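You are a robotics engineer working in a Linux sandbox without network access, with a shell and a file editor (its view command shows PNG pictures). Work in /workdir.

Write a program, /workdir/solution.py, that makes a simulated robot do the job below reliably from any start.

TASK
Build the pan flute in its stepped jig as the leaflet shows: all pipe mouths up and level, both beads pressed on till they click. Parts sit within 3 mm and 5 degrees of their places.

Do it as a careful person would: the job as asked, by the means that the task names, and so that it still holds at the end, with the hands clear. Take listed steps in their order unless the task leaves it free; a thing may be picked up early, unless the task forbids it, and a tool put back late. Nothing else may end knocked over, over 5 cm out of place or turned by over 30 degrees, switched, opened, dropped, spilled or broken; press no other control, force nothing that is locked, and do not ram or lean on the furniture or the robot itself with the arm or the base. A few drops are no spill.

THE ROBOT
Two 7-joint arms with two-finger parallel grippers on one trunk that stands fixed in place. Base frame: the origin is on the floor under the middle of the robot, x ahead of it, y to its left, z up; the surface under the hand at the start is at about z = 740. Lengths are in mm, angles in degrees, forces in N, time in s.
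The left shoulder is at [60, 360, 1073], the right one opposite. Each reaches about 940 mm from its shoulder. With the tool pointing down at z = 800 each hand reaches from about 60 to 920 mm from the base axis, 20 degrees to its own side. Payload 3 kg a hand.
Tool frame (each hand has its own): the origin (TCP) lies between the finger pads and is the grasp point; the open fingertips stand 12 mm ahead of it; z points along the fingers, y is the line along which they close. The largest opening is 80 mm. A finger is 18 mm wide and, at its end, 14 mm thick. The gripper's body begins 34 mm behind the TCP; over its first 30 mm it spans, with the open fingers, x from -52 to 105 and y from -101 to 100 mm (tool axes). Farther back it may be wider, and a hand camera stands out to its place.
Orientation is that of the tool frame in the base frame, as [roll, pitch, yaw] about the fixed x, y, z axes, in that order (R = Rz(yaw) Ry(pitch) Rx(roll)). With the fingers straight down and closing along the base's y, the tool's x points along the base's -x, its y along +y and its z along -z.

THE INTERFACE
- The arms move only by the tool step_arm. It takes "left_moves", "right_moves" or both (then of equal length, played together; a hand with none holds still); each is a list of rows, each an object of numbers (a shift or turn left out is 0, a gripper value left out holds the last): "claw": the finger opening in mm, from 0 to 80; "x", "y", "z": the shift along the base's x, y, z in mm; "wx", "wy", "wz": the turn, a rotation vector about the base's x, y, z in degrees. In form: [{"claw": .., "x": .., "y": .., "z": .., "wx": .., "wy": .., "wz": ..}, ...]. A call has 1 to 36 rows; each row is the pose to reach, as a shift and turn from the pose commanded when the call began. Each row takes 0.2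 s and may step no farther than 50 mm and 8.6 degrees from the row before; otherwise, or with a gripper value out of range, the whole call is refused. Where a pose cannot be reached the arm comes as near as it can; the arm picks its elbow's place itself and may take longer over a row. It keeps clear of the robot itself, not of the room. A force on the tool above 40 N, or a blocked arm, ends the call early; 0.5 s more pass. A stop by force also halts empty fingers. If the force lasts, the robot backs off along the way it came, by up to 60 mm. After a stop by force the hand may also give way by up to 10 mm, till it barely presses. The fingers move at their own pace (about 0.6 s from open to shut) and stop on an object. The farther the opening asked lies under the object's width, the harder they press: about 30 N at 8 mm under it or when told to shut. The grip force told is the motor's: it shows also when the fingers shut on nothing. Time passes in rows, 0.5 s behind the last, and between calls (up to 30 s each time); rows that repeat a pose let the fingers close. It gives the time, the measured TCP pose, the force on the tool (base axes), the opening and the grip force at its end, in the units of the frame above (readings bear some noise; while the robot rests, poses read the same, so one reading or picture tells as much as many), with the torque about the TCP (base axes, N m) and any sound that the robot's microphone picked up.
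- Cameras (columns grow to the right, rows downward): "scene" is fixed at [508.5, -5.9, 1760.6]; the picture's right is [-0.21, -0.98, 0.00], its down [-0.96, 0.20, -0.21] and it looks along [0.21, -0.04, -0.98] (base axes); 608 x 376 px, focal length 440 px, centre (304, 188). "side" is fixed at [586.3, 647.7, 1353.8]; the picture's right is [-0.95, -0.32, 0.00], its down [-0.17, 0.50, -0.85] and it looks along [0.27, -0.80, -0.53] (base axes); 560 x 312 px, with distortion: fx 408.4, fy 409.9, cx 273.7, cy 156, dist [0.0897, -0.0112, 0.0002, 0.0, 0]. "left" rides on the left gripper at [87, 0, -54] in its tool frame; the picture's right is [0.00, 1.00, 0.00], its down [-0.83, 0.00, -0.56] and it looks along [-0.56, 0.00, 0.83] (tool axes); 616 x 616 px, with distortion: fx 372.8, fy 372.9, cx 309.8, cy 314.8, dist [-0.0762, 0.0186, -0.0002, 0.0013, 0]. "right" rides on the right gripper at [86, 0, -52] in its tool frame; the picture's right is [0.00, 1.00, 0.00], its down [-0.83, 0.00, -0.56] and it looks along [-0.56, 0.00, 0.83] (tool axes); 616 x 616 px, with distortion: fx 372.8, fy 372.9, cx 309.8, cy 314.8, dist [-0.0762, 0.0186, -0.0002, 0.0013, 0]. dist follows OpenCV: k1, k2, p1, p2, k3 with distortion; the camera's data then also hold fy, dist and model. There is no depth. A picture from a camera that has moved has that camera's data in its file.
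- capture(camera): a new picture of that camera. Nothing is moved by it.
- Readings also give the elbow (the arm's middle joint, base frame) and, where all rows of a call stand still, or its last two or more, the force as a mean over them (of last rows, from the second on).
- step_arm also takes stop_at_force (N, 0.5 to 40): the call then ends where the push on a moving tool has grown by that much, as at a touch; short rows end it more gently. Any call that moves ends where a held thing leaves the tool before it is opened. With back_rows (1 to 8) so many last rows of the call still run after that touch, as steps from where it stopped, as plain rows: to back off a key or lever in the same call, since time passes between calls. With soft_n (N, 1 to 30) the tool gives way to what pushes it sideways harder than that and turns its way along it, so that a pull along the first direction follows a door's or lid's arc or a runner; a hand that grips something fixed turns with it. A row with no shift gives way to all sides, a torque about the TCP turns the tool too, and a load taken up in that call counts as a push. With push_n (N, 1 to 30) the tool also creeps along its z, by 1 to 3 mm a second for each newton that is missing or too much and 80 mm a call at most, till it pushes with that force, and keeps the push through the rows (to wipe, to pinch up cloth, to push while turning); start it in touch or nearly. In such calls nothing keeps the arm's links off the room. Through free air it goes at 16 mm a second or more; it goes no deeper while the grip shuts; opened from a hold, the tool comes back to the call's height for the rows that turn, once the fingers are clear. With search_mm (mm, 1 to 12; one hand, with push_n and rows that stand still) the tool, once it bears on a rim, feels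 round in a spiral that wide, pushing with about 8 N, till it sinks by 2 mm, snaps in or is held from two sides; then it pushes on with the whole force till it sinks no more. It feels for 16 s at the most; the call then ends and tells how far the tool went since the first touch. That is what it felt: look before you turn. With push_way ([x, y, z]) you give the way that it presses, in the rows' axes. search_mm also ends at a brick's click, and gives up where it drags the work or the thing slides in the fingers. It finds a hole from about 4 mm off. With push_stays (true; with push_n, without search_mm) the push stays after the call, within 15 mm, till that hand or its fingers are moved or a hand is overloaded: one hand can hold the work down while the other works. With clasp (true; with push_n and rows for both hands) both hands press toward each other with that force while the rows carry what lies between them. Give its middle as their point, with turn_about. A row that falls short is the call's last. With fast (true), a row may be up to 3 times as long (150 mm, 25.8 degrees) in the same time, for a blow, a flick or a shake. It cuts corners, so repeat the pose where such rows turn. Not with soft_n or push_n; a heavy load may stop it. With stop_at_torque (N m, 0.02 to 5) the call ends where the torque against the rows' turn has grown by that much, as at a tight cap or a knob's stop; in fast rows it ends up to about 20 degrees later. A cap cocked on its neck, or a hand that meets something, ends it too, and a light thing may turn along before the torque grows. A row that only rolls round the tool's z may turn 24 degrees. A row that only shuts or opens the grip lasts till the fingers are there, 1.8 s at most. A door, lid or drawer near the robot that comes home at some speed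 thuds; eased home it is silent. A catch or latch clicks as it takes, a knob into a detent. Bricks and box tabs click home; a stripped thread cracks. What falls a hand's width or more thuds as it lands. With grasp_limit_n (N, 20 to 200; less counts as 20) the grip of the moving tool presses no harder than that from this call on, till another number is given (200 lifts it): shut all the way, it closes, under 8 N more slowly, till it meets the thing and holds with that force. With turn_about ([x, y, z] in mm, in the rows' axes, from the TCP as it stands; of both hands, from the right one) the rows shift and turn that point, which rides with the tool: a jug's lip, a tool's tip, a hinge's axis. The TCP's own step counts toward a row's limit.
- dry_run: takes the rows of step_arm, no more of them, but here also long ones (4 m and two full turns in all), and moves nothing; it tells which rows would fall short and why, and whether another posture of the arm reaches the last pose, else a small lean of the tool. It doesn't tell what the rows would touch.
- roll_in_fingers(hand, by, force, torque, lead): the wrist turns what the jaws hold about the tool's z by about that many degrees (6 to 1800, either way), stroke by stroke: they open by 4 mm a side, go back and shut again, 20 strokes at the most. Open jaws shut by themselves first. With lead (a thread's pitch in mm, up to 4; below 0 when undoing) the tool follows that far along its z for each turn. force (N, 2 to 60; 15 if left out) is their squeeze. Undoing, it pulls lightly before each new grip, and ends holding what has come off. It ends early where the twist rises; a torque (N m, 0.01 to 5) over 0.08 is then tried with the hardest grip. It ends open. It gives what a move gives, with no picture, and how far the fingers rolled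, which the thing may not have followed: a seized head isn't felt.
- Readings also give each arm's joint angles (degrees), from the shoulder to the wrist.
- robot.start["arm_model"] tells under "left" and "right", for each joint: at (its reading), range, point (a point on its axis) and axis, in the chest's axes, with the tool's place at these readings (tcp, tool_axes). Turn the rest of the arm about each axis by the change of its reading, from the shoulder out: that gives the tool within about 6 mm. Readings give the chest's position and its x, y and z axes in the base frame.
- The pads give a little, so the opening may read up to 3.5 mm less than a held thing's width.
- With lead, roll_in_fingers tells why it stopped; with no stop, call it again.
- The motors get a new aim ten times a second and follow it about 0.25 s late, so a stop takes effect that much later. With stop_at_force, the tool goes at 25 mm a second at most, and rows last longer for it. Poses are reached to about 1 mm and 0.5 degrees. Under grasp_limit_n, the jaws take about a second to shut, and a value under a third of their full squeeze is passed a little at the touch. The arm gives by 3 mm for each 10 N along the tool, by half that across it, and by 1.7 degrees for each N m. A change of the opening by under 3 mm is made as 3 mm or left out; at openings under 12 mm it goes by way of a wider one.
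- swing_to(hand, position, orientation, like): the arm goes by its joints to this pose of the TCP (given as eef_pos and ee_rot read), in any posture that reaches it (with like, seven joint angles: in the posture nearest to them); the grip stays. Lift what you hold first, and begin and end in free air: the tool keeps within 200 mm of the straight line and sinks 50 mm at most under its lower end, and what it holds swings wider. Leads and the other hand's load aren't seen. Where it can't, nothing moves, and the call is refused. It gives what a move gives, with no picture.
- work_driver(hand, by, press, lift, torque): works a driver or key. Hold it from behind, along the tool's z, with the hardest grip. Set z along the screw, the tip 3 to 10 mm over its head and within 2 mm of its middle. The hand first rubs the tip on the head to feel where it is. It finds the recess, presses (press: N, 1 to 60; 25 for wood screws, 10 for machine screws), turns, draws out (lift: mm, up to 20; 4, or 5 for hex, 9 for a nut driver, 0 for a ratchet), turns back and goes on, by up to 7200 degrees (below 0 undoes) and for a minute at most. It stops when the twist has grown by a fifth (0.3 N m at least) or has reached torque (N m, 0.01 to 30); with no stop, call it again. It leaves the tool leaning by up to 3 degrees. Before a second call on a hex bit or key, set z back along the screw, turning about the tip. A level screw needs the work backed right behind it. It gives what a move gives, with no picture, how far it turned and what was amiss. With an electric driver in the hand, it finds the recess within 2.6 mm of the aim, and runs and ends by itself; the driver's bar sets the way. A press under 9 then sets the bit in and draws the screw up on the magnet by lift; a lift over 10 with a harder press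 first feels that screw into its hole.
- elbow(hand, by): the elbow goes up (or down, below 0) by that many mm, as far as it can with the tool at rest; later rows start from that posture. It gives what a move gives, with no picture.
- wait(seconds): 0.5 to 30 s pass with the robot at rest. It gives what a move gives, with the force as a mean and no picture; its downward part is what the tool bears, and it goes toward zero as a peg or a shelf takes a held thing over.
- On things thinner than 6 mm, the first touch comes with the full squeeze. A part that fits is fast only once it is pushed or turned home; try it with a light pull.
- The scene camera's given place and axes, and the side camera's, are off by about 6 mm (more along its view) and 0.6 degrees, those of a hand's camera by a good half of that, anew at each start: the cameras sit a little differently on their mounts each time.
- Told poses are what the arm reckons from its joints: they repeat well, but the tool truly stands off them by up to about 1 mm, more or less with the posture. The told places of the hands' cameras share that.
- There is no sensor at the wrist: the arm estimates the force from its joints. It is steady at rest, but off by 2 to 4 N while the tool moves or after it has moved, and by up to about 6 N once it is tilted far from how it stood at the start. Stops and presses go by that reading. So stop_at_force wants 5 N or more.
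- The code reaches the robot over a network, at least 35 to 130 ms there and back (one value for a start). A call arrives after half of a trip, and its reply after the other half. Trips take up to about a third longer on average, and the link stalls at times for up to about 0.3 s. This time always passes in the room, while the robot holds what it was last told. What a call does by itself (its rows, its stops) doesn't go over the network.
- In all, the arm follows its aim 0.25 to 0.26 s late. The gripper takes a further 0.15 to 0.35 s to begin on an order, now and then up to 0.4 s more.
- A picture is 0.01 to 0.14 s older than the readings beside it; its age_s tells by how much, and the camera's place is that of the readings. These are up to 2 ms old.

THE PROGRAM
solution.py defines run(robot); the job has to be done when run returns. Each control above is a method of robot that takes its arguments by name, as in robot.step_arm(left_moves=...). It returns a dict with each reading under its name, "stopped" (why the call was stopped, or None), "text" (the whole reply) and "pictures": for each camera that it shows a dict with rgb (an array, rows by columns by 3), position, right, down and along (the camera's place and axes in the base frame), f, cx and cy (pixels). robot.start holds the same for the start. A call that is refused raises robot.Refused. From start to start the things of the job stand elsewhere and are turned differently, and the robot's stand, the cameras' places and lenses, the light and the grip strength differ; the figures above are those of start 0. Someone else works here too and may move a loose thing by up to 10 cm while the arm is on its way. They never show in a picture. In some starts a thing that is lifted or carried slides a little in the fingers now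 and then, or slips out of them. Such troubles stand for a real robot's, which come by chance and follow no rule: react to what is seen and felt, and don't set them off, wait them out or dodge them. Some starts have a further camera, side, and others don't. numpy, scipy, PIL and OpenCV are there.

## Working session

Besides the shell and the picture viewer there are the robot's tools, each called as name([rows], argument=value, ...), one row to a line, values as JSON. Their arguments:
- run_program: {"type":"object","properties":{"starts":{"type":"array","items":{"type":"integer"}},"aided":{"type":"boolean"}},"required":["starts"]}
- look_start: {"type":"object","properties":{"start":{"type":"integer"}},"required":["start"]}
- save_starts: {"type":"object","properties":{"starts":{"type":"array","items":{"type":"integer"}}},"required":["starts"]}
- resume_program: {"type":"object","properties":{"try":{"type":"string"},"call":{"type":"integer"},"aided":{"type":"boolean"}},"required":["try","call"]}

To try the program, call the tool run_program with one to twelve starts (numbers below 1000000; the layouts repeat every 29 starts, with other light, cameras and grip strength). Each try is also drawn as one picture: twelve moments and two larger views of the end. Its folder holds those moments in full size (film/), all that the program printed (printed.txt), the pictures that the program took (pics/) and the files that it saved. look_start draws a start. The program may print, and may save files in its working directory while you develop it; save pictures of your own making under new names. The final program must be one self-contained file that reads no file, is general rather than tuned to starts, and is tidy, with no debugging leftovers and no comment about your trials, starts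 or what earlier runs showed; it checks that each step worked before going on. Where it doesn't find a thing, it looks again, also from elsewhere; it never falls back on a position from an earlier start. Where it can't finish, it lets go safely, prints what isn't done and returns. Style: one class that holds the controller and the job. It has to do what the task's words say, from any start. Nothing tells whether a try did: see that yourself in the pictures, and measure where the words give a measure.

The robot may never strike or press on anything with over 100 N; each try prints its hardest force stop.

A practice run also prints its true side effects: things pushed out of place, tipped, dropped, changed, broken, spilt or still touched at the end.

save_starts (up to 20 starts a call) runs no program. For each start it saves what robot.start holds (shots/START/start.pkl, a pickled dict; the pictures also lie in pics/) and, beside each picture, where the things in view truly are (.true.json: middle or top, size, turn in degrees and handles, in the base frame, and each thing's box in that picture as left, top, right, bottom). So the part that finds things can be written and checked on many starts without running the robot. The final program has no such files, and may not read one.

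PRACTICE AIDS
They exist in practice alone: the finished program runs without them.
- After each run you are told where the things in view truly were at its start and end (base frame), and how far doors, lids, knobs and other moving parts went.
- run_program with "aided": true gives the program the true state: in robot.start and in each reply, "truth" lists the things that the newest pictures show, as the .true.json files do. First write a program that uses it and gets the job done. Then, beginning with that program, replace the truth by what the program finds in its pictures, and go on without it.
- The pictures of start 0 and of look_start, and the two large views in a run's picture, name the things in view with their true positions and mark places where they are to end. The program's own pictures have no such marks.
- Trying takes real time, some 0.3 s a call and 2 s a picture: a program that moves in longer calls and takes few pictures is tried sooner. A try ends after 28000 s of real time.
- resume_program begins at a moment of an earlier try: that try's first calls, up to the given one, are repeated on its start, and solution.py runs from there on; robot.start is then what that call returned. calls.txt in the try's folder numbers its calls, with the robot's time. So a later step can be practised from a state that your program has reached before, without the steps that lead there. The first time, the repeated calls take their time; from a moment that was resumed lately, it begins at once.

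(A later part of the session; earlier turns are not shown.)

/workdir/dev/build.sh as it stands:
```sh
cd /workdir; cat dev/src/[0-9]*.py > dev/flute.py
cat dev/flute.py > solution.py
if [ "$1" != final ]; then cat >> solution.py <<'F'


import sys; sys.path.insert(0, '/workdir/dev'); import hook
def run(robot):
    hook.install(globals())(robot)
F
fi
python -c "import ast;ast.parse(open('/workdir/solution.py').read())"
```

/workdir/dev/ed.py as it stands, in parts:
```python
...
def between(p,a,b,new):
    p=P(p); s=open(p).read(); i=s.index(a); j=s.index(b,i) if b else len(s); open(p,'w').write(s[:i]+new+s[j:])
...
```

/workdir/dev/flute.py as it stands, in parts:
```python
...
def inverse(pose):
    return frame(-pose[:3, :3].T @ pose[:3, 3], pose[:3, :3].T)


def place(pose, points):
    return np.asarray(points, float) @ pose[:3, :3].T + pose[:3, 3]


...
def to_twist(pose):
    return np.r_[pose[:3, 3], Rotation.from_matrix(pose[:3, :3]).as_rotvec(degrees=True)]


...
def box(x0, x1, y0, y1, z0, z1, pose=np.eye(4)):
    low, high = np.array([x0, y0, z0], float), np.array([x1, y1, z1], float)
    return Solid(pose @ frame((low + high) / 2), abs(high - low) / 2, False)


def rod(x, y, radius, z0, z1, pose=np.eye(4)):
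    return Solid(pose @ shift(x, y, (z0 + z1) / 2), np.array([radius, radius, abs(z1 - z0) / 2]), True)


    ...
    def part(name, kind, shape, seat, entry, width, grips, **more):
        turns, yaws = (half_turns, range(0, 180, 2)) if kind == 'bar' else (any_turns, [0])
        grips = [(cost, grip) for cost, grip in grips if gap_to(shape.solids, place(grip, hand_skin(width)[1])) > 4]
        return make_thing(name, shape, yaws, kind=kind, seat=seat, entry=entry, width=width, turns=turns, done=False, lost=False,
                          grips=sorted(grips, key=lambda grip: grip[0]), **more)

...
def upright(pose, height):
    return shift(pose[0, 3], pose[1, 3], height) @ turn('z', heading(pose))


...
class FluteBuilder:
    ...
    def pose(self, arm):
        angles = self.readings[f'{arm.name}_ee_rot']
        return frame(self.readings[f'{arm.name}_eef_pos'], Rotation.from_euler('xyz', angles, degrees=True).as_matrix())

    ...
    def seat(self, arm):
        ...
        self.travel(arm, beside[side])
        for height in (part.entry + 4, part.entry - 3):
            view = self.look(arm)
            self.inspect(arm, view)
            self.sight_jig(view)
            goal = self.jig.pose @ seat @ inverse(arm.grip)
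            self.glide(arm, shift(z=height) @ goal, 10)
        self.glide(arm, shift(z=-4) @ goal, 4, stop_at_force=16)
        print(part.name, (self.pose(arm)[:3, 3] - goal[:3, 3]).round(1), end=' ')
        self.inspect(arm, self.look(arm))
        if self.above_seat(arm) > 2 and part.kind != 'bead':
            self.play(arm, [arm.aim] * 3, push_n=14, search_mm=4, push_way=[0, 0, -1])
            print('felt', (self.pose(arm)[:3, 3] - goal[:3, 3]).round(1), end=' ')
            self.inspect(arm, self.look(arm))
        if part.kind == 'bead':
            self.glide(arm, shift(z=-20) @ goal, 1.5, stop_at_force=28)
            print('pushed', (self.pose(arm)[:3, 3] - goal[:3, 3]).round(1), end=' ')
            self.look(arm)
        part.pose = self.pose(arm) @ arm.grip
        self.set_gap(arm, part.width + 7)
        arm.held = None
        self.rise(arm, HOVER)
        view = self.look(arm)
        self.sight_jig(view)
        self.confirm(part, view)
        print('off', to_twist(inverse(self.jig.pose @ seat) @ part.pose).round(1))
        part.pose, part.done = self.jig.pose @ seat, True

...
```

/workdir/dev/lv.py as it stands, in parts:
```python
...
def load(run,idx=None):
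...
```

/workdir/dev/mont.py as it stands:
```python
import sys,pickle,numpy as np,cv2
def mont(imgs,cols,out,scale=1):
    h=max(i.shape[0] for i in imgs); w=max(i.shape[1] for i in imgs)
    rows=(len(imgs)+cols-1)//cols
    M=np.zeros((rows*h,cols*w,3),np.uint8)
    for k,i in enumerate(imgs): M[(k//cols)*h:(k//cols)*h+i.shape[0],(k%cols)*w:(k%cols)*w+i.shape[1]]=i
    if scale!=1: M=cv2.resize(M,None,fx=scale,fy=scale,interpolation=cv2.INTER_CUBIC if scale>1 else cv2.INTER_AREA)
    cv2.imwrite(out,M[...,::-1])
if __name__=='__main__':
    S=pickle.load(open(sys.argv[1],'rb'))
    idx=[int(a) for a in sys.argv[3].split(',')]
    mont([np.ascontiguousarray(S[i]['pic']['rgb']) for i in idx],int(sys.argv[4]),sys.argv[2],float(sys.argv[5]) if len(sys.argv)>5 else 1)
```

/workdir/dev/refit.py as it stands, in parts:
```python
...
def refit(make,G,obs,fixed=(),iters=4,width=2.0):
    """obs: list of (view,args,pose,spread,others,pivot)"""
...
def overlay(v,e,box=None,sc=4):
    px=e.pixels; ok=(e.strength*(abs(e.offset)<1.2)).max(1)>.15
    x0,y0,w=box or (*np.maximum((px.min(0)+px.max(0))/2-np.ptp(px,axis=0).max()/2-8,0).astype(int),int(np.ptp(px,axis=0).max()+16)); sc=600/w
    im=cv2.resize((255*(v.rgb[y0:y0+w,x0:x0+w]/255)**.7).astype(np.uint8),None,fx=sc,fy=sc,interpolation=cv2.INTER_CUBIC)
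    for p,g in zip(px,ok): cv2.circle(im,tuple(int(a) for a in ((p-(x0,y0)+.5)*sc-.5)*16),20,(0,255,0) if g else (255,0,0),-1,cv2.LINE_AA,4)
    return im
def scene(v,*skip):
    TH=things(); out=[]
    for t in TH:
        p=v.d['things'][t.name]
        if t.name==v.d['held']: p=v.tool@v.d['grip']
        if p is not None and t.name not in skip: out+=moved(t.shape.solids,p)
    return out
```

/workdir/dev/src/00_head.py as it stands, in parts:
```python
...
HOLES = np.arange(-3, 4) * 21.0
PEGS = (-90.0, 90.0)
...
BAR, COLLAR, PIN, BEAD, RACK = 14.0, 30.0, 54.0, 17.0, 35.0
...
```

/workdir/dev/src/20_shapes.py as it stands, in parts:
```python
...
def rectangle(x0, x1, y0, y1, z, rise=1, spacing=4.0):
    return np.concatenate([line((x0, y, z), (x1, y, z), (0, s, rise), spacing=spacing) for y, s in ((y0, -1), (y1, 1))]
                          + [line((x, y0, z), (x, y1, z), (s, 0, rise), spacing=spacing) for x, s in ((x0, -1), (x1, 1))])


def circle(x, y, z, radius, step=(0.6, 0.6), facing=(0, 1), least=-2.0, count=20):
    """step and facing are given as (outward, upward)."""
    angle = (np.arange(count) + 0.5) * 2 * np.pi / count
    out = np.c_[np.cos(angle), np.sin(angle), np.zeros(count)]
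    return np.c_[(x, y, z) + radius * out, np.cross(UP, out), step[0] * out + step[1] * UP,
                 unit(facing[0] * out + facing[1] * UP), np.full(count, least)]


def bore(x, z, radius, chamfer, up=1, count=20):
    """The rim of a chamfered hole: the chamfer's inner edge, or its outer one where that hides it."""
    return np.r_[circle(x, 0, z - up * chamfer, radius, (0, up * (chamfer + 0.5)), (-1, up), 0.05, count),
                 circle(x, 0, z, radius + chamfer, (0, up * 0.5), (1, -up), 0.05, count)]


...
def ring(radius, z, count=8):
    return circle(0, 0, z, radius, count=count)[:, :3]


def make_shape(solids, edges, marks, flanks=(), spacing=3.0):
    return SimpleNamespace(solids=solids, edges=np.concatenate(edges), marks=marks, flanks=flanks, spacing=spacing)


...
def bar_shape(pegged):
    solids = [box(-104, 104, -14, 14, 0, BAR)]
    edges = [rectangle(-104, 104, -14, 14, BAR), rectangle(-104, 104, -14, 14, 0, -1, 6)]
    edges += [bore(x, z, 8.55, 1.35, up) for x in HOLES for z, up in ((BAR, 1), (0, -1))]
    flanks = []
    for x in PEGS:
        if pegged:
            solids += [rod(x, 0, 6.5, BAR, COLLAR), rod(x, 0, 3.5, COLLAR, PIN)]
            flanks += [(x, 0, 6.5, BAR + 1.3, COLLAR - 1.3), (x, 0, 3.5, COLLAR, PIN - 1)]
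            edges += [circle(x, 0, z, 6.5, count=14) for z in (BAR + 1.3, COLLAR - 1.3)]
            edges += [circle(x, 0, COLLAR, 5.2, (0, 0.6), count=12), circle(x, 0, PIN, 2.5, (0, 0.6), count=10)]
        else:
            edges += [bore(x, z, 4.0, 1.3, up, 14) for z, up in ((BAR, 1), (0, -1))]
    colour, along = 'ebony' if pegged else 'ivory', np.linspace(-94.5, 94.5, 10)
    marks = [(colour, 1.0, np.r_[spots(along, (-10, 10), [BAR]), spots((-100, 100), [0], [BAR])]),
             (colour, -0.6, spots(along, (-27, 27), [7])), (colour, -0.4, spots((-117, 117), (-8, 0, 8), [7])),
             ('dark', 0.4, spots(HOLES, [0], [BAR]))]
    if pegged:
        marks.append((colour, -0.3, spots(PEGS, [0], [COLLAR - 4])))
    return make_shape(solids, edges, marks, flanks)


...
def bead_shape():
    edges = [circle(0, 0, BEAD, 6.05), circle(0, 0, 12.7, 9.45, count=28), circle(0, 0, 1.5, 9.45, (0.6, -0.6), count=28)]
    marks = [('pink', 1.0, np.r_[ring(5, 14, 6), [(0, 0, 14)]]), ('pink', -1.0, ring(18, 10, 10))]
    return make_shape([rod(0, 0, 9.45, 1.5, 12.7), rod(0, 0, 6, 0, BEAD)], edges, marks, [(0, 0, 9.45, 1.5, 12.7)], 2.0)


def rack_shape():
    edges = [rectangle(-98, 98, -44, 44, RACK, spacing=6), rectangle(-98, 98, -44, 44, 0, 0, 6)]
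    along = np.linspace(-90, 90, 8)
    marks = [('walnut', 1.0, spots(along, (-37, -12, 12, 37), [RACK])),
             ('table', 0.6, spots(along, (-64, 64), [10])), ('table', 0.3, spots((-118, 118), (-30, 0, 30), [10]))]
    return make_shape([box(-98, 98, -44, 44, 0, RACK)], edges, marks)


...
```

View /workdir/v/m.png

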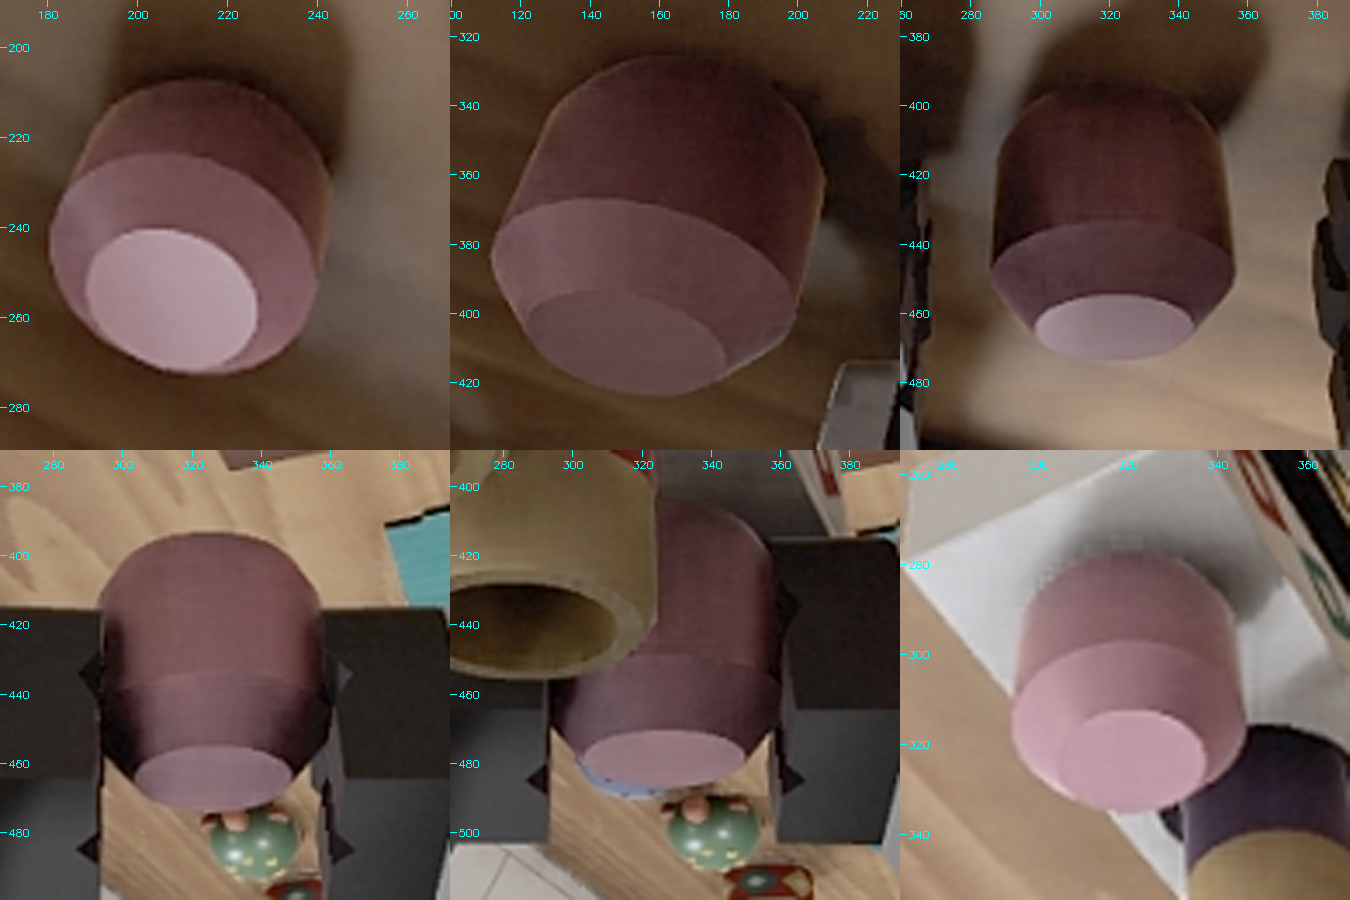

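```bash
cd /workdir; cat > dev/r_bead.py <<'E'
from refit import *
def mk(G):
    edges=[circle(0,0,G['H'],G['rt'],(0,0.6),count=24),circle(0,0,G['zs'],G['r'],(0.6,0.3),count=28),circle(0,0,G['zl'],G['r'],(0.6,-0.6),count=28)]
    return make_shape([rod(0,0,G['r'],G['zl'],G['zs']),rod(0,0,7.5,1,14.7),rod(0,0,G['rt'],0,G['H'])],edges,[],[(0,0,G['r'],G['zl'],G['zs'])],2.)
D,V=load('012_start9'); obs=[]; grasp={}
for v in V:
    if v.id<61: continue
    for b in('first bead','second bead'):
        T=v.d['things'][b]
        if v.d['held']==b:
            if v.id in(70,71,72,78,79,80): obs.append((v,(),v.tool@grasp[b],(.7,1,.5,.7,.7,.7),scene(v,b),inverse(grasp[b])))
        elif T[2,3]<760:
            T=upright(T,740); obs.append((v,(),T,(1.5,1.5,.3,.1,.1,.1),scene(v,b),np.eye(4))); grasp[b]=inverse(v.tool)@T
G=dict(H=17.,rt=6.,zs=12.7,r=9.5,zl=2.8)
res=refit(mk,G,obs,iters=7)
for (i,r,d,e) in res: print(i,round(r.support,2),r.count,d.round(1))
def mk2(G):
    B=G['B']
    edges=[rectangle(-104,104,-14,14,B),rectangle(-104,104,-14,14,0,-1,6)]
    edges+=[bore(x,z,G['hr'],G['hc'],up) for x in HOLES for z,up in((B,1),(0,-1))]+[bore(x,z,G['pr'],G['pc'],up,14) for x in PEGS for z,up in((B,1),(0,-1))]
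    return make_shape([box(-104,104,-14,14,0,B)],edges,[])
obs=[]
for v in V:
    if v.id in(61,62): obs.append((v,(),upright(v.d['things']['upper bar'],740),(1.5,1.5,.5,.2,.2,1),scene(v,'upper bar'),np.eye(4)))
    if v.id in(63,64,65): obs.append((v,(),v.tool@v.d['grip'],(1,1,1,1,1,1),scene(v,'upper bar'),np.eye(4)))
res2=refit(mk2,dict(B=14.,hr=8.55,hc=1.35,pr=4.,pc=1.3),obs,iters=6)
for (i,r,d,e) in res2: print(i,round(r.support,2),r.count,d.round(1))
mont([overlay(V[i],e) for i,r,d,e in res if i in(69,72,77,80)]+[overlay(V[i],e) for i,r,d,e in res2 if i in(61,64)],3,'v/m.png',0.7)
E
python dev/r_bead.py
```

```text
{'H': 16.75, 'rt': 5.97, 'zs': 12.66, 'r': 9.39, 'zl': 0.97} sd [0.18 0.03 0.19 0.03 0.21] sup 0.761
64 0.87 71 [-0.8  0.7  0.   0.  -0.   0. ]
64 0.84 58 [-0.8  0.4  0.  -0.  -0.   0. ]
65 0.8 78 [-0.9  0.9  0.   0.  -0.   0. ]
65 0.79 79 [-1.   0.7  0.   0.  -0.   0. ]
66 0.82 76 [-0.5  1.   0.   0.  -0.   0. ]
66 0.82 79 [-0.6  0.8  0.   0.  -0.  -0. ]
67 0.8 78 [-1.2  1.   0.   0.  -0.   0. ]
67 0.8 79 [-1.2  0.8  0.   0.  -0.  -0. ]
68 0.8 78 [-0.5  0.1  0.   0.  -0.  -0. ]
68 0.79 78 [-0.5  0.1  0.  -0.  -0.  -0. ]
69 0.7 71 [-0. -0.  0.  0.  0. -0.]
69 0.68 72 [-0.6  0.   0.  -0.  -0.  -0. ]
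70 0.78 42 [ 0.1  1.1 -0.1 -0.   0.1  0. ]
70 0.78 78 [-0.8  0.1  0.  -0.  -0.  -0. ]
71 0.69 42 [ 0.1  1.1 -0.1  0.   0.1 -0. ]
72 0.73 42 [ 0.1  1.1 -0.1  0.1  0.  -0. ]
76 0.73 79 [-0.1  0.   0.   0.  -0.  -0. ]
77 0.59 72 [-0.2 -0.2 -0.1 -0.  -0.   0. ]
78 0.76 42 [ 0.2  0.7  0.1  0.   0.1 -0. ]
79 0.7 41 [ 0.3  0.7  0.   0.1  0.1 -0. ]
80 0.69 42 [ 0.3  0.7  0.1  0.1  0.1 -0. ]
{'B': 13.61, 'hr': 8.49, 'hc': 1.3, 'pr': 4.13, 'pc': 1.22} sd [0.29 0.02 0.07 0.02 0.22] sup 0.966
61 1.0 274 [ 1.7 -0.  -0.3  0.   0.   0. ]
62 0.99 215 [ 0.2 -0.1 -0.   0.  -0.  -0. ]
63 0.91 197 [-0.   0.8  0.5 -0.1  0.  -0.2]
64 0.96 197 [-0.2 -0.1  0.5 -0.1  0.1 -0. ]
65 0.97 197 [-0.1 -0.   0.4 -0.1  0.  -0. ]
```

View /workdir/v/m.png

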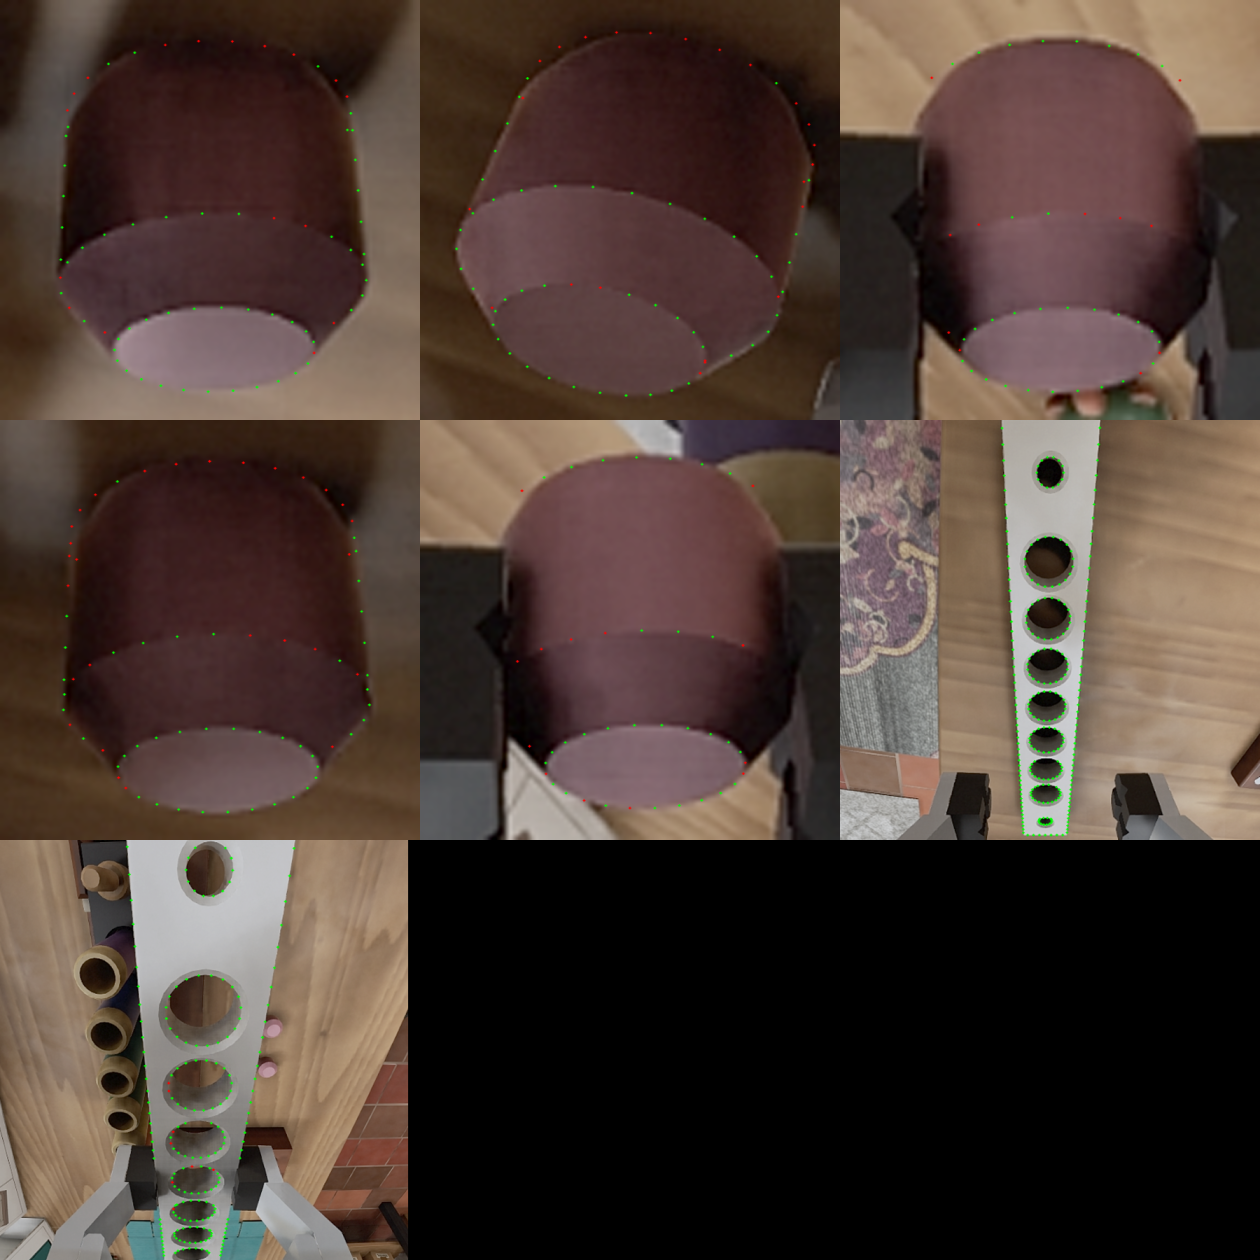

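```bash
cd /workdir; python - <<'E'
import sys; sys.path.insert(0,'dev'); from ed import *
sub('dev/r_bead.py',"circle(0,0,G['zl'],G['r'],(0.6,-0.6),count=28)]","circle(0,0,G['zl'],G['r'],(0.6,-0.6),(-1,0.6),0.,count=28),circle(0,0,0,G['rb'],(0.6,-0.6),(1,-0.6),0.,count=28)]")
sub('dev/r_bead.py',"zl=2.8)","zl=2.5,rb=8.)")
between('dev/r_bead.py',"for (i,r,d,e) in res:",None,"mont([overlay(V[i],e) for i,r,d,e in res if i in(69,72,77,80)],3,'v/m.png',0.6)\n")
E
python dev/r_bead.py; python - <<'E'
import sys; sys.path.insert(0,'/workdir/dev')
from lv import *
D,V=load('012_start9')
for v in V:
    if v.d['held'] and 'fits' in v.d and v.id%2==0:
        g=inverse(v.tool)@v.d['fits'][0][1]; z=place(inverse(g),(0,0,0))[2]
        print(v.d['held'],place(g,(0,0,z))[:2].round(1),end='; ')
print(to_twist(D['mount']['right']).round(2))
E
```

```text
{'H': 16.86, 'rt': 5.96, 'zs': 12.82, 'r': 9.41, 'zl': 2.73, 'rb': 8.12} sd [0.13 0.03 0.15 0.03 0.25 0.18] sup 0.797
pegged bar [41.8  0.5]; pegged bar [41.8  0.5]; red pipe [0.  0.6]; red pipe [0.1 0.6]; orange pipe [-0.7  0.5]; orange pipe [-0.4  0.5]; yellow pipe [-0.   0.5]; yellow pipe [-0.   0.5]; green pipe [-0.5  0.5]; green pipe [-0.5  0.5]; teal pipe [0.1 0.5]; teal pipe [0.2 0.5]; blue pipe [0.  0.5]; blue pipe [0.1 0.6]; purple pipe [0.2 0.6]; purple pipe [0.1 0.5]; upper bar [-0.1  0.7]; upper bar [-0.2  0.7]; first bead [0.3 0.5]; first bead [1.3 0.5]; second bead [-0.1  0.6]; second bead [0.8 0.5]; [-2.34  1.28 -3.59 -0.12  0.02 -0.06]
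```

View /workdir/v/m.png

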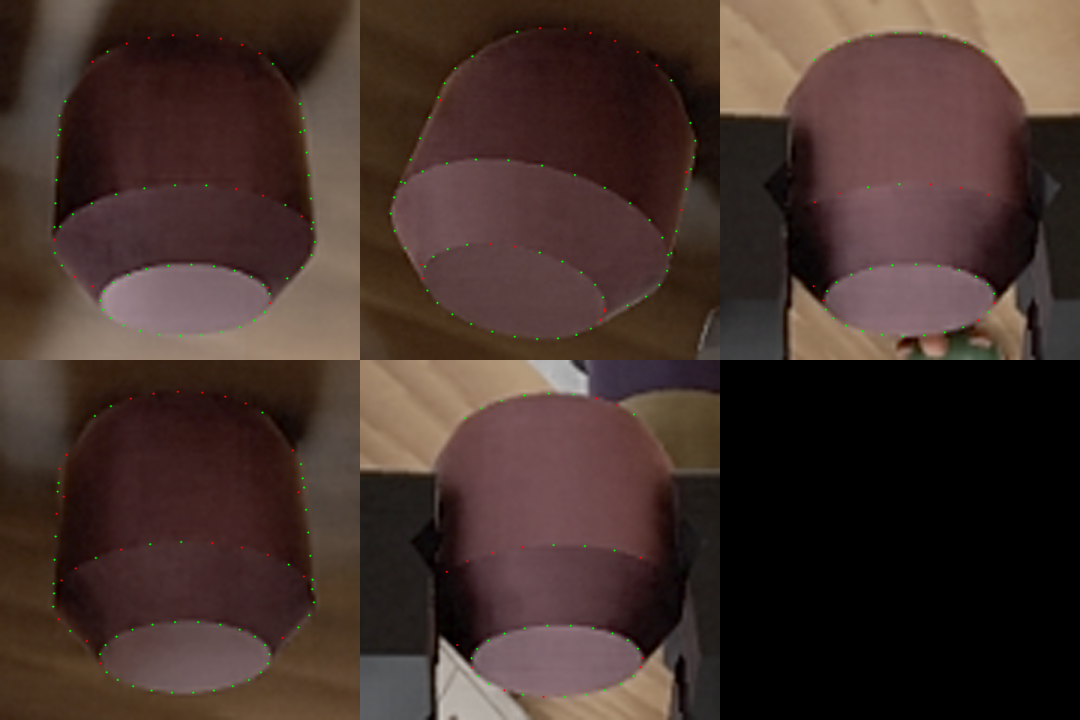

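```bash
cd /workdir; python - <<'E'
import sys; sys.path.insert(0,'dev'); from ed import *
between('20',"    edges = [circle(0, 0, BEAD, 6.05)","def rack_shape","""    edges = [circle(0, 0, BEAD, 6, (0, 0.6), count=24), circle(0, 0, 12.9, 9.45, (0.6, 0.3), count=28),
             circle(0, 0, 2.8, 9.45, (0.6, -0.6), (-1, 0.6), 0, 28), circle(0, 0, 0, 8.1, (0.6, -0.6), (1, -0.6), 0, 28)]
    marks = [('pink', 1.0, np.r_[ring(5, 14, 6), [(0, 0, 14)]]), ('pink', -1.0, ring(18, 10, 10))]
    return make_shape([rod(0, 0, 9.45, 2.8, 12.9), rod(0, 0, 7.5, 0, 14.7), rod(0, 0, 6, 0, BEAD)], edges, marks,
                      [(0, 0, 9.45, 2.8, 12.9)], 2.0)


""")
sub('20',"bore(x, z, 4.0, 1.3, up, 14)","bore(x, z, 4.1, 1.3, up, 14)")
sub('70',"print('pushed', (self.pose(arm)[:3, 3] - goal[:3, 3]).round(1), end=' ')","print('pushed', (self.pose(arm)[:3, 3] - goal[:3, 3]).round(1), self.readings.get('heard'), end=' ')")
sub('70',"        print(part.name, (self.pose(arm)[:3, 3] - goal[:3, 3]).round(1), end=' ')","        print(part.name[:3], (self.pose(arm)[:3, 3] - goal[:3, 3]).round(1), end=' ')")
sub('70',"        print('off', to_twist(inverse(self.jig.pose @ seat) @ part.pose).round(1))","        log('off', to_twist(inverse(self.jig.pose @ seat) @ part.pose).round(1))")
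E
sh dev/build.sh
```

```text
(no output)
```

run_program(starts=[100,102,103,104,105,107])

```text
start 100: the program ran to its end; ended at 351 s after 217 calls; force stops 0; side effects: none; picture: runs/013_start100/film.png
truly, at the start (base frame, mm): pegged flute bar middle [685.0, -228.0, 767.0], turned 127.0 degrees; upper flute bar middle [746.0, -364.0, 747.0], turned 0.0 degrees; flute pipe middle [835.0, 48.0, 812.0], turned -90.0 degrees; flute pipe middle [685.0, 48.0, 805.0], turned -90.0 degrees; flute pipe middle [810.0, 92.0, 798.0], turned -90.0 degrees; flute pipe middle [710.0, 92.0, 795.0], turned -90.0 degrees; flute pipe middle [785.0, 48.0, 790.0], turned -90.0 degrees; flute pipe middle [735.0, 48.0, 785.0], turned -90.0 degrees; flute pipe middle [760.0, 92.0, 780.0], turned -90.0 degrees; locking bead middle [634.0, -20.0, 749.0], turned 98.0 degrees; locking bead middle [604.0, -372.0, 749.0], turned 107.0 degrees; teal gift box left front ear middle [663.0, 286.0, 741.0], turned to -0.0 degrees (shut 90.0, open 0.0); teal gift box inner wall middle [765.0, 229.0, 741.0], turned to -0.0 degrees (shut 90.0, open 0.0); teal gift box wall top middle [765.0, 257.0, 741.0], turned to -0.0 degrees (shut 90.0, open 0.0); teal gift box front wall middle [765.0, 286.0, 741.0], turned to -0.0 degrees (shut 90.0, open 0.0); teal gift box left side middle [663.0, 383.0, 741.0], turned to -0.0 degrees (shut 90.0, open 0.0)
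truly, at the end (base frame, mm): pegged flute bar middle [816.0, -136.0, 859.0], turned 90.0 degrees; upper flute bar middle [816.0, -136.0, 869.0], turned 90.0 degrees; flute pipe middle [815.0, -72.0, 828.0], turned -61.0 degrees; flute pipe middle [815.0, -93.0, 835.0], turned -51.0 degrees; flute pipe middle [815.0, -115.0, 842.0], turned -32.0 degrees; flute pipe middle [815.0, -135.0, 845.0], turned -71.0 degrees; flute pipe middle [815.0, -156.0, 850.0], turned 0.0 degrees; flute pipe middle [815.0, -177.0, 855.0], turned -79.0 degrees; flute pipe middle [815.0, -198.0, 860.0], turned -32.0 degrees; locking bead middle [816.0, -226.0, 885.0], turned 82.0 degrees; locking bead middle [816.0, -46.0, 885.0], turned 172.0 degrees; leaflet middle [1106.0, -95.0, 873.0], turned -90.0 degrees
truly, parts that move: teal gift box left front ear turns from 90 (shut) to 0 (open) degrees: -0 at the start, -0 to -0 on the way, -0 at the end; teal gift box inner wall turns from 90 (shut) to 0 (open) degrees: -0 at the start, -0 to -0 on the way, -0 at the end; teal gift box wall top turns from 90 (shut) to 0 (open) degrees: -0 at the start, -0 to -0 on the way, -0 at the end; teal gift box front wall turns from 90 (shut) to 0 (open) degrees: -0 at the start, -0 to -0 on the way, -0 at the end; teal gift box left side turns from 90 (shut) to 0 (open) degrees: -0 at the start, -0 to -0 on the way, -0 at the end; teal gift box right front ear turns from 90 (shut) to 0 (open) degrees: -0 at the start, -0 to -0 on the way, -0 at the end
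peg [-0.  -0.   0.1] red [0.4 0.2 0.1] ora [ 0.2  0.3 -0.3] yel [ 0.1 -0.3  0.8] gre [ 0.1 -0.6 -0.3] tea [0.1 0.1 0.2] blu [-0.2  0.3  0.2] pur [-0.1 -0.4  0. ] upp [ 0.3 -0.1 -0.4] fir [0.5 0.3 0.3] pushed [ 1.1  0.9 -3.5] snap sec [ 1.3 -1.2  6.3] pushed [ 1.4  1.1 -4.4] snap real 583

start 102: the program ran to its end; ended at 356 s after 228 calls; force stops 1, the hardest at 41 N; side effects: none; picture: runs/013_start102/film.png
truly, at the start (base frame, mm): pegged flute bar middle [454.0, 109.0, 767.0], turned -27.0 degrees; upper flute bar middle [298.0, -41.0, 747.0], turned -89.0 degrees; flute pipe middle [698.0, -85.0, 812.0], turned -180.0 degrees; flute pipe middle [698.0, 65.0, 805.0], turned 180.0 degrees; flute pipe middle [742.0, -60.0, 798.0], turned 180.0 degrees; flute pipe middle [742.0, 40.0, 795.0], turned 180.0 degrees; flute pipe middle [698.0, -35.0, 790.0], turned 180.0 degrees; flute pipe middle [698.0, 15.0, 785.0], turned 180.0 degrees; flute pipe middle [742.0, -10.0, 780.0], turned 180.0 degrees; locking bead middle [360.0, 4.0, 749.0], turned 71.0 degrees; locking bead middle [511.0, -146.0, 749.0], turned -46.0 degrees; leaflet middle [581.0, -322.0, 873.0], turned -169.0 degrees
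truly, at the end (base frame, mm): pegged flute bar middle [516.0, -65.0, 859.0], turned -180.0 degrees; upper flute bar middle [516.0, -65.0, 869.0], turned 180.0 degrees; flute pipe middle [578.0, -65.0, 828.0], turned 169.0 degrees; flute pipe middle [557.0, -65.0, 835.0], turned 111.0 degrees; flute pipe middle [536.0, -65.0, 841.0], turned 120.0 degrees; flute pipe middle [515.0, -65.0, 845.0], turned 109.0 degrees; flute pipe middle [495.0, -65.0, 850.0], turned 121.0 degrees; flute pipe middle [473.0, -65.0, 855.0], turned 101.0 degrees; flute pipe middle [453.0, -65.0, 859.0], turned 121.0 degrees; locking bead middle [606.0, -65.0, 885.0], turned 8.0 degrees; locking bead middle [426.0, -65.0, 885.0], turned 38.0 degrees; leaflet middle [581.0, -322.0, 873.0], turned -169.0 degrees
truly, parts that move: teal gift box inner wall turns from 90 (shut) to 0 (open) degrees: -0 at the start, -0 to -0 on the way, -0 at the end; teal gift box wall top turns from 90 (shut) to 0 (open) degrees: -0 at the start, -0 to -0 on the way, -0 at the end; teal gift box right front ear turns from 90 (shut) to 0 (open) degrees: -0 at the start, -0 to -0 on the way, -0 at the end; teal gift box front wall turns from 90 (shut) to 0 (open) degrees: -0 at the start, -0 to -0 on the way, -0 at the end; teal gift box left front ear turns from 90 (shut) to 0 (open) degrees: -0 at the start, -0 to -0 on the way, -0 at the end
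peg [0.3 0.3 0.3] red [ 0.1 -0.1  0.1] ora [ 0.8  0.3 -0.2] yel [0.4 0.  0.5] gre [ 0.4 -0.6 -0.1] tea [0.4 0.3 0.2] blu [-0.   0.1 -0.6] pur [ 0.5  0.3 -0.8] upp [0.5 0.3 0. ] fir [0.5 0.6 1.6] pushed [ 1.8  1.3 -2.8] None sec [ 0.3 -0.3  1.4] pushed [ 1.3 -1.2 -1.5] None real 589

start 103: the program ran to its end; ended at 294 s after 185 calls; force stops 0; side effects: none; picture: runs/013_start103/film.png
truly, at the start (base frame, mm): pegged flute bar middle [552.0, -92.0, 767.0], turned 95.0 degrees; upper flute bar middle [832.0, -342.0, 747.0], turned -153.0 degrees; flute pipe middle [785.0, 48.0, 812.0], turned -90.0 degrees; flute pipe middle [635.0, 48.0, 805.0], turned -90.0 degrees; flute pipe middle [760.0, 92.0, 798.0], turned -90.0 degrees; flute pipe middle [660.0, 92.0, 795.0], turned -90.0 degrees; flute pipe middle [735.0, 48.0, 790.0], turned -90.0 degrees; flute pipe middle [685.0, 48.0, 785.0], turned -90.0 degrees; flute pipe middle [710.0, 92.0, 780.0], turned -90.0 degrees; locking bead middle [721.0, 157.0, 749.0], turned -143.0 degrees; locking bead middle [651.0, -20.0, 749.0], turned -14.0 degrees; teal gift box left front ear middle [613.0, 286.0, 741.0], turned to -0.0 degrees (shut 90.0, open 0.0); teal gift box left side middle [613.0, 383.0, 741.0], turned to -0.0 degrees (shut 90.0, open 0.0); teal gift box wall top middle [715.0, 257.0, 741.0], turned to -0.0 degrees (shut 90.0, open 0.0); teal gift box inner wall middle [715.0, 228.0, 741.0], turned to -0.0 degrees (shut 90.0, open 0.0); teal gift box front wall middle [715.0, 286.0, 741.0], turned to -0.0 degrees (shut 90.0, open 0.0)
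truly, at the end (base frame, mm): pegged flute bar middle [765.0, -135.0, 859.0], turned 90.0 degrees; upper flute bar middle [765.0, -135.0, 869.0], turned -90.0 degrees; flute pipe middle [765.0, -73.0, 828.0], turned -69.0 degrees; flute pipe middle [766.0, -93.0, 835.0], turned -89.0 degrees; flute pipe middle [765.0, -114.0, 841.0], turned -51.0 degrees; flute pipe middle [765.0, -135.0, 845.0], turned -89.0 degrees; flute pipe middle [766.0, -156.0, 850.0], turned -69.0 degrees; flute pipe middle [765.0, -177.0, 855.0], turned -89.0 degrees; flute pipe middle [765.0, -198.0, 860.0], turned -71.0 degrees; locking bead middle [721.0, 157.0, 749.0], turned -143.0 degrees; locking bead middle [651.0, -20.0, 749.0], turned -14.0 degrees; teal gift box inner wall middle [715.0, 228.0, 741.0], turned to -0.0 degrees (shut 90.0, open 0.0); teal gift box wall top middle [715.0, 257.0, 741.0], turned to -0.0 degrees (shut 90.0, open 0.0); teal gift box left front ear middle [613.0, 286.0, 741.0], turned to -0.0 degrees (shut 90.0, open 0.0); teal gift box front wall middle [715.0, 286.0, 741.0], turned to -0.0 degrees (shut 90.0, open 0.0); teal gift box right front ear middle [817.0, 286.0, 741.0], turned to -0.0 degrees (shut 90.0, open 0.0)
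truly, parts that move: teal gift box left front ear turns from 90 (shut) to 0 (open) degrees: -0 at the start, -0 to -0 on the way, -0 at the end; teal gift box left side turns from 90 (shut) to 0 (open) degrees: -0 at the start, -0 to -0 on the way, -0 at the end; teal gift box wall top turns from 90 (shut) to 0 (open) degrees: -0 at the start, -0 to -0 on the way, -0 at the end; teal gift box inner wall turns from 90 (shut) to 0 (open) degrees: -0 at the start, -0 to -0 on the way, -0 at the end; teal gift box front wall turns from 90 (shut) to 0 (open) degrees: -0 at the start, -0 to -0 on the way, -0 at the end; teal gift box right front ear turns from 90 (shut) to 0 (open) degrees: -0 at the start, -0 to -0 on the way, -0 at the end
peg [ 0.6 -0.2  0.1] red [ 0.3 -0.2  0.2] ora [ 0.2 -0.5 -0.2] yel [ 0.2 -0.2  0.2] gre [ 0.6 -0.2  0.6] tea [ 0.4  0.2 -0.2] blu [0.1 0.2 0.4] pur [ 0.1 -0.3 -0.2] upp [ 0.4  0.1 -0.4] the first bead is not where it was
the first bead is not where it was
the first bead is not where it was
CRASH AttributeError("'NoneType' object has no attribute 'seat'")
real 442

start 104: the program ran to its end; ended at 295 s after 196 calls; force stops 0; side effects: none; picture: runs/013_start104/film.png
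truly, at the start (base frame, mm): pegged flute bar middle [726.0, -305.0, 767.0], turned 11.0 degrees; upper flute bar middle [770.0, -398.0, 747.0], turned -3.0 degrees; flute pipe middle [785.0, 48.0, 812.0], turned -90.0 degrees; flute pipe middle [635.0, 48.0, 805.0], turned -90.0 degrees; flute pipe middle [760.0, 92.0, 798.0], turned -90.0 degrees; flute pipe middle [660.0, 92.0, 795.0], turned -90.0 degrees; flute pipe middle [735.0, 48.0, 790.0], turned -90.0 degrees; flute pipe middle [685.0, 48.0, 785.0], turned -90.0 degrees; flute pipe middle [710.0, 92.0, 780.0], turned -90.0 degrees; locking bead middle [809.0, 128.0, 749.0], turned -161.0 degrees; locking bead middle [603.0, -221.0, 749.0], turned 88.0 degrees; teal gift box left front ear middle [613.0, 286.0, 741.0], turned to -0.0 degrees (shut 90.0, open 0.0); teal gift box inner wall middle [715.0, 228.0, 741.0], turned to -0.0 degrees (shut 90.0, open 0.0); teal gift box wall top middle [715.0, 257.0, 741.0], turned to -0.0 degrees (shut 90.0, open 0.0); teal gift box front wall middle [715.0, 286.0, 741.0], turned to -0.0 degrees (shut 90.0, open 0.0); teal gift box left side middle [613.0, 383.0, 741.0], turned to -0.0 degrees (shut 90.0, open 0.0)
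truly, at the end (base frame, mm): pegged flute bar middle [766.0, -135.0, 859.0], turned 90.0 degrees; upper flute bar middle [766.0, -134.0, 869.0], turned 90.0 degrees; flute pipe middle [766.0, -72.0, 828.0], turned -69.0 degrees; flute pipe middle [765.0, -93.0, 835.0], turned -89.0 degrees; flute pipe middle [766.0, -114.0, 841.0], turned -50.0 degrees; flute pipe middle [766.0, -134.0, 845.0], turned -89.0 degrees; flute pipe middle [765.0, -155.0, 850.0], turned -69.0 degrees; flute pipe middle [766.0, -177.0, 855.0], turned -89.0 degrees; flute pipe middle [765.0, -198.0, 860.0], turned -70.0 degrees; locking bead middle [809.0, 128.0, 749.0], turned -161.0 degrees; locking bead middle [596.0, -235.0, 749.0], turned 156.0 degrees; leaflet middle [1009.0, -11.0, 873.0], turned -71.0 degrees; teal gift box inner wall middle [715.0, 228.0, 741.0], turned to -0.0 degrees (shut 90.0, open 0.0); teal gift box wall top middle [715.0, 257.0, 741.0], turned to -0.0 degrees (shut 90.0, open 0.0); teal gift box front wall middle [715.0, 286.0, 741.0], turned to -0.0 degrees (shut 90.0, open 0.0); teal gift box right front ear middle [817.0, 286.0, 741.0], turned to -0.0 degrees (shut 90.0, open 0.0)
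truly, parts that move: teal gift box left front ear turns from 90 (shut) to 0 (open) degrees: -0 at the start, -0 to -0 on the way, -0 at the end; teal gift box inner wall turns from 90 (shut) to 0 (open) degrees: -0 at the start, -0 to -0 on the way, -0 at the end; teal gift box wall top turns from 90 (shut) to 0 (open) degrees: -0 at the start, -0 to -0 on the way, -0 at the end; teal gift box front wall turns from 90 (shut) to 0 (open) degrees: -0 at the start, -0 to -0 on the way, -0 at the end; teal gift box left side turns from 90 (shut) to 0 (open) degrees: -0 at the start, -0 to -0 on the way, -0 at the end; teal gift box right front ear turns from 90 (shut) to 0 (open) degrees: -0 at the start, -0 to -0 on the way, -0 at the end
the pegged bar is not where it was
peg [0.2 0.  0.3] red [ 0.4 -0.3  0.5] ora [-0.1  0.1 -0. ] yel [ 0.7  0.3 -0.4] gre [-0.   0.4 -0.2] tea [ 0.5  0.4 -0.1] blu [ 0.3 -0.2 -0.1] pur [0.2 0.6 0.1] upp [ 0.3  0.7 -0.2] the first bead is not in the fingers as it was
the first bead is not where it was
the first bead is not where it was
CRASH RuntimeError('the first bead is not in the fingers as it was')
real 450

start 105: the program ran to its end; ended at 25 s after 13 calls; force stops 0; side effects: none; picture: runs/013_start105/film.png
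truly, at the start (base frame, mm): pegged flute bar middle [713.0, -235.0, 767.0], turned 5.0 degrees; upper flute bar middle [752.0, -294.0, 747.0], turned 176.0 degrees; flute pipe middle [835.0, 148.0, 812.0], turned -90.0 degrees; flute pipe middle [685.0, 148.0, 805.0], turned -90.0 degrees; flute pipe middle [810.0, 192.0, 798.0], turned -90.0 degrees; flute pipe middle [710.0, 192.0, 795.0], turned -90.0 degrees; flute pipe middle [785.0, 148.0, 790.0], turned -90.0 degrees; flute pipe middle [735.0, 148.0, 785.0], turned -90.0 degrees; flute pipe middle [760.0, 192.0, 780.0], turned -90.0 degrees; locking bead middle [726.0, -143.0, 749.0], turned -145.0 degrees; locking bead middle [695.0, -51.0, 749.0], turned 28.0 degrees; teal gift box left front ear middle [663.0, 386.0, 741.0], turned to -0.0 degrees (shut 90.0, open 0.0); teal gift box inner wall middle [765.0, 328.0, 741.0], turned to -0.0 degrees (shut 90.0, open 0.0); teal gift box wall top middle [765.0, 357.0, 741.0], turned to -0.0 degrees (shut 90.0, open 0.0); teal gift box front wall middle [765.0, 386.0, 741.0], turned to -0.0 degrees (shut 90.0, open 0.0); teal gift box left side middle [663.0, 483.0, 741.0], turned to -0.0 degrees (shut 90.0, open 0.0)
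truly, at the end (base frame, mm): pegged flute bar middle [713.0, -235.0, 767.0], turned 5.0 degrees; upper flute bar middle [752.0, -294.0, 747.0], turned 176.0 degrees; flute pipe middle [835.0, 148.0, 812.0], turned -90.0 degrees; flute pipe middle [685.0, 148.0, 805.0], turned -90.0 degrees; flute pipe middle [810.0, 192.0, 798.0], turned -90.0 degrees; flute pipe middle [710.0, 192.0, 795.0], turned -90.0 degrees; flute pipe middle [785.0, 148.0, 790.0], turned -90.0 degrees; flute pipe middle [735.0, 148.0, 785.0], turned -90.0 degrees; flute pipe middle [760.0, 192.0, 780.0], turned -90.0 degrees; locking bead middle [726.0, -143.0, 749.0], turned -145.0 degrees; locking bead middle [695.0, -51.0, 749.0], turned 28.0 degrees; teal gift box inner wall middle [765.0, 328.0, 741.0], turned to -0.0 degrees (shut 90.0, open 0.0)
truly, parts that move: teal gift box left front ear turns from 90 (shut) to 0 (open) degrees: -0 at the start, -0 to -0 on the way, -0 at the end; teal gift box inner wall turns from 90 (shut) to 0 (open) degrees: -0 at the start, -0 to -0 on the way, -0 at the end; teal gift box wall top turns from 90 (shut) to 0 (open) degrees: -0 at the start, -0 to -0 on the way, -0 at the end; teal gift box front wall turns from 90 (shut) to 0 (open) degrees: -0 at the start, -0 to -0 on the way, -0 at the end; teal gift box left side turns from 90 (shut) to 0 (open) degrees: -0 at the start, -0 to -0 on the way, -0 at the end
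CRASH TypeError("'NoneType' object is not subscriptable")
real 31

start 107: the program ran to its end; ended at 287 s after 179 calls; force stops 0; side effects: none; picture: runs/013_start107/film.png
truly, at the start (base frame, mm): pegged flute bar middle [654.0, -268.0, 767.0], turned -2.0 degrees; upper flute bar middle [701.0, -169.0, 747.0], turned 4.0 degrees; flute pipe middle [785.0, 198.0, 812.0], turned -90.0 degrees; flute pipe middle [635.0, 198.0, 805.0], turned -90.0 degrees; flute pipe middle [760.0, 242.0, 798.0], turned -90.0 degrees; flute pipe middle [660.0, 242.0, 795.0], turned -90.0 degrees; flute pipe middle [735.0, 198.0, 790.0], turned -90.0 degrees; flute pipe middle [685.0, 198.0, 785.0], turned -90.0 degrees; flute pipe middle [710.0, 242.0, 780.0], turned -90.0 degrees; locking bead middle [664.0, 120.0, 749.0], turned 74.0 degrees; locking bead middle [632.0, -8.0, 749.0], turned 120.0 degrees; teal gift box left front ear middle [613.0, 436.0, 741.0], turned to -0.0 degrees (shut 90.0, open 0.0); teal gift box inner wall middle [715.0, 379.0, 741.0], turned to -0.0 degrees (shut 90.0, open 0.0); teal gift box wall top middle [715.0, 407.0, 741.0], turned to -0.0 degrees (shut 90.0, open 0.0); teal gift box front wall middle [715.0, 436.0, 741.0], turned to -0.0 degrees (shut 90.0, open 0.0); teal gift box left side middle [613.0, 533.0, 741.0], turned to -0.0 degrees (shut 90.0, open 0.0)
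truly, at the end (base frame, mm): pegged flute bar middle [765.0, 15.0, 859.0], turned 90.0 degrees; upper flute bar middle [699.0, -131.0, 754.0], turned 5.0 degrees; flute pipe middle [765.0, 78.0, 828.0], turned -101.0 degrees; flute pipe middle [765.0, 57.0, 835.0], turned -114.0 degrees; flute pipe middle [765.0, 36.0, 841.0], turned -123.0 degrees; flute pipe middle [765.0, 16.0, 845.0], turned -121.0 degrees; flute pipe middle [765.0, -6.0, 850.0], turned -123.0 degrees; flute pipe middle [765.0, -27.0, 855.0], turned -132.0 degrees; flute pipe middle [766.0, -48.0, 860.0], turned -131.0 degrees; locking bead middle [664.0, 120.0, 749.0], turned 74.0 degrees; locking bead middle [632.0, -8.0, 749.0], turned 120.0 degrees; leaflet middle [1028.0, 101.0, 873.0], turned -85.0 degrees
truly, parts that move: teal gift box left front ear turns from 90 (shut) to 0 (open) degrees: -0 at the start, -0 to -0 on the way, -0 at the end; teal gift box inner wall turns from 90 (shut) to 0 (open) degrees: -0 at the start, -0 to -0 on the way, -0 at the end; teal gift box wall top turns from 90 (shut) to 0 (open) degrees: -0 at the start, -0 to -0 on the way, -0 at the end; teal gift box front wall turns from 90 (shut) to 0 (open) degrees: -0 at the start, -0 to -0 on the way, -0 at the end; teal gift box left side turns from 90 (shut) to 0 (open) degrees: -0 at the start, -0 to -0 on the way, -0 at the end; teal gift box right front ear turns from 90 (shut) to 0 (open) degrees: -0 at the start, -0 to -0 on the way, -0 at the end
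peg [-0.   0.3 -0.1] red [ 0.5 -0.3  0.1] ora [ 0.3 -0.1 -0.6] yel [-0.2 -0.2  0. ] gre [-0.2  0.1 -0.7] tea [ 0.3  0.4 -0.1] blu [-0.   0.3 -0.2] pur [0.3 0.4 0.4] the upper bar is not in the fingers as it was
CRASH RuntimeError('no hand can take the upper bar to its place')
real 434
```

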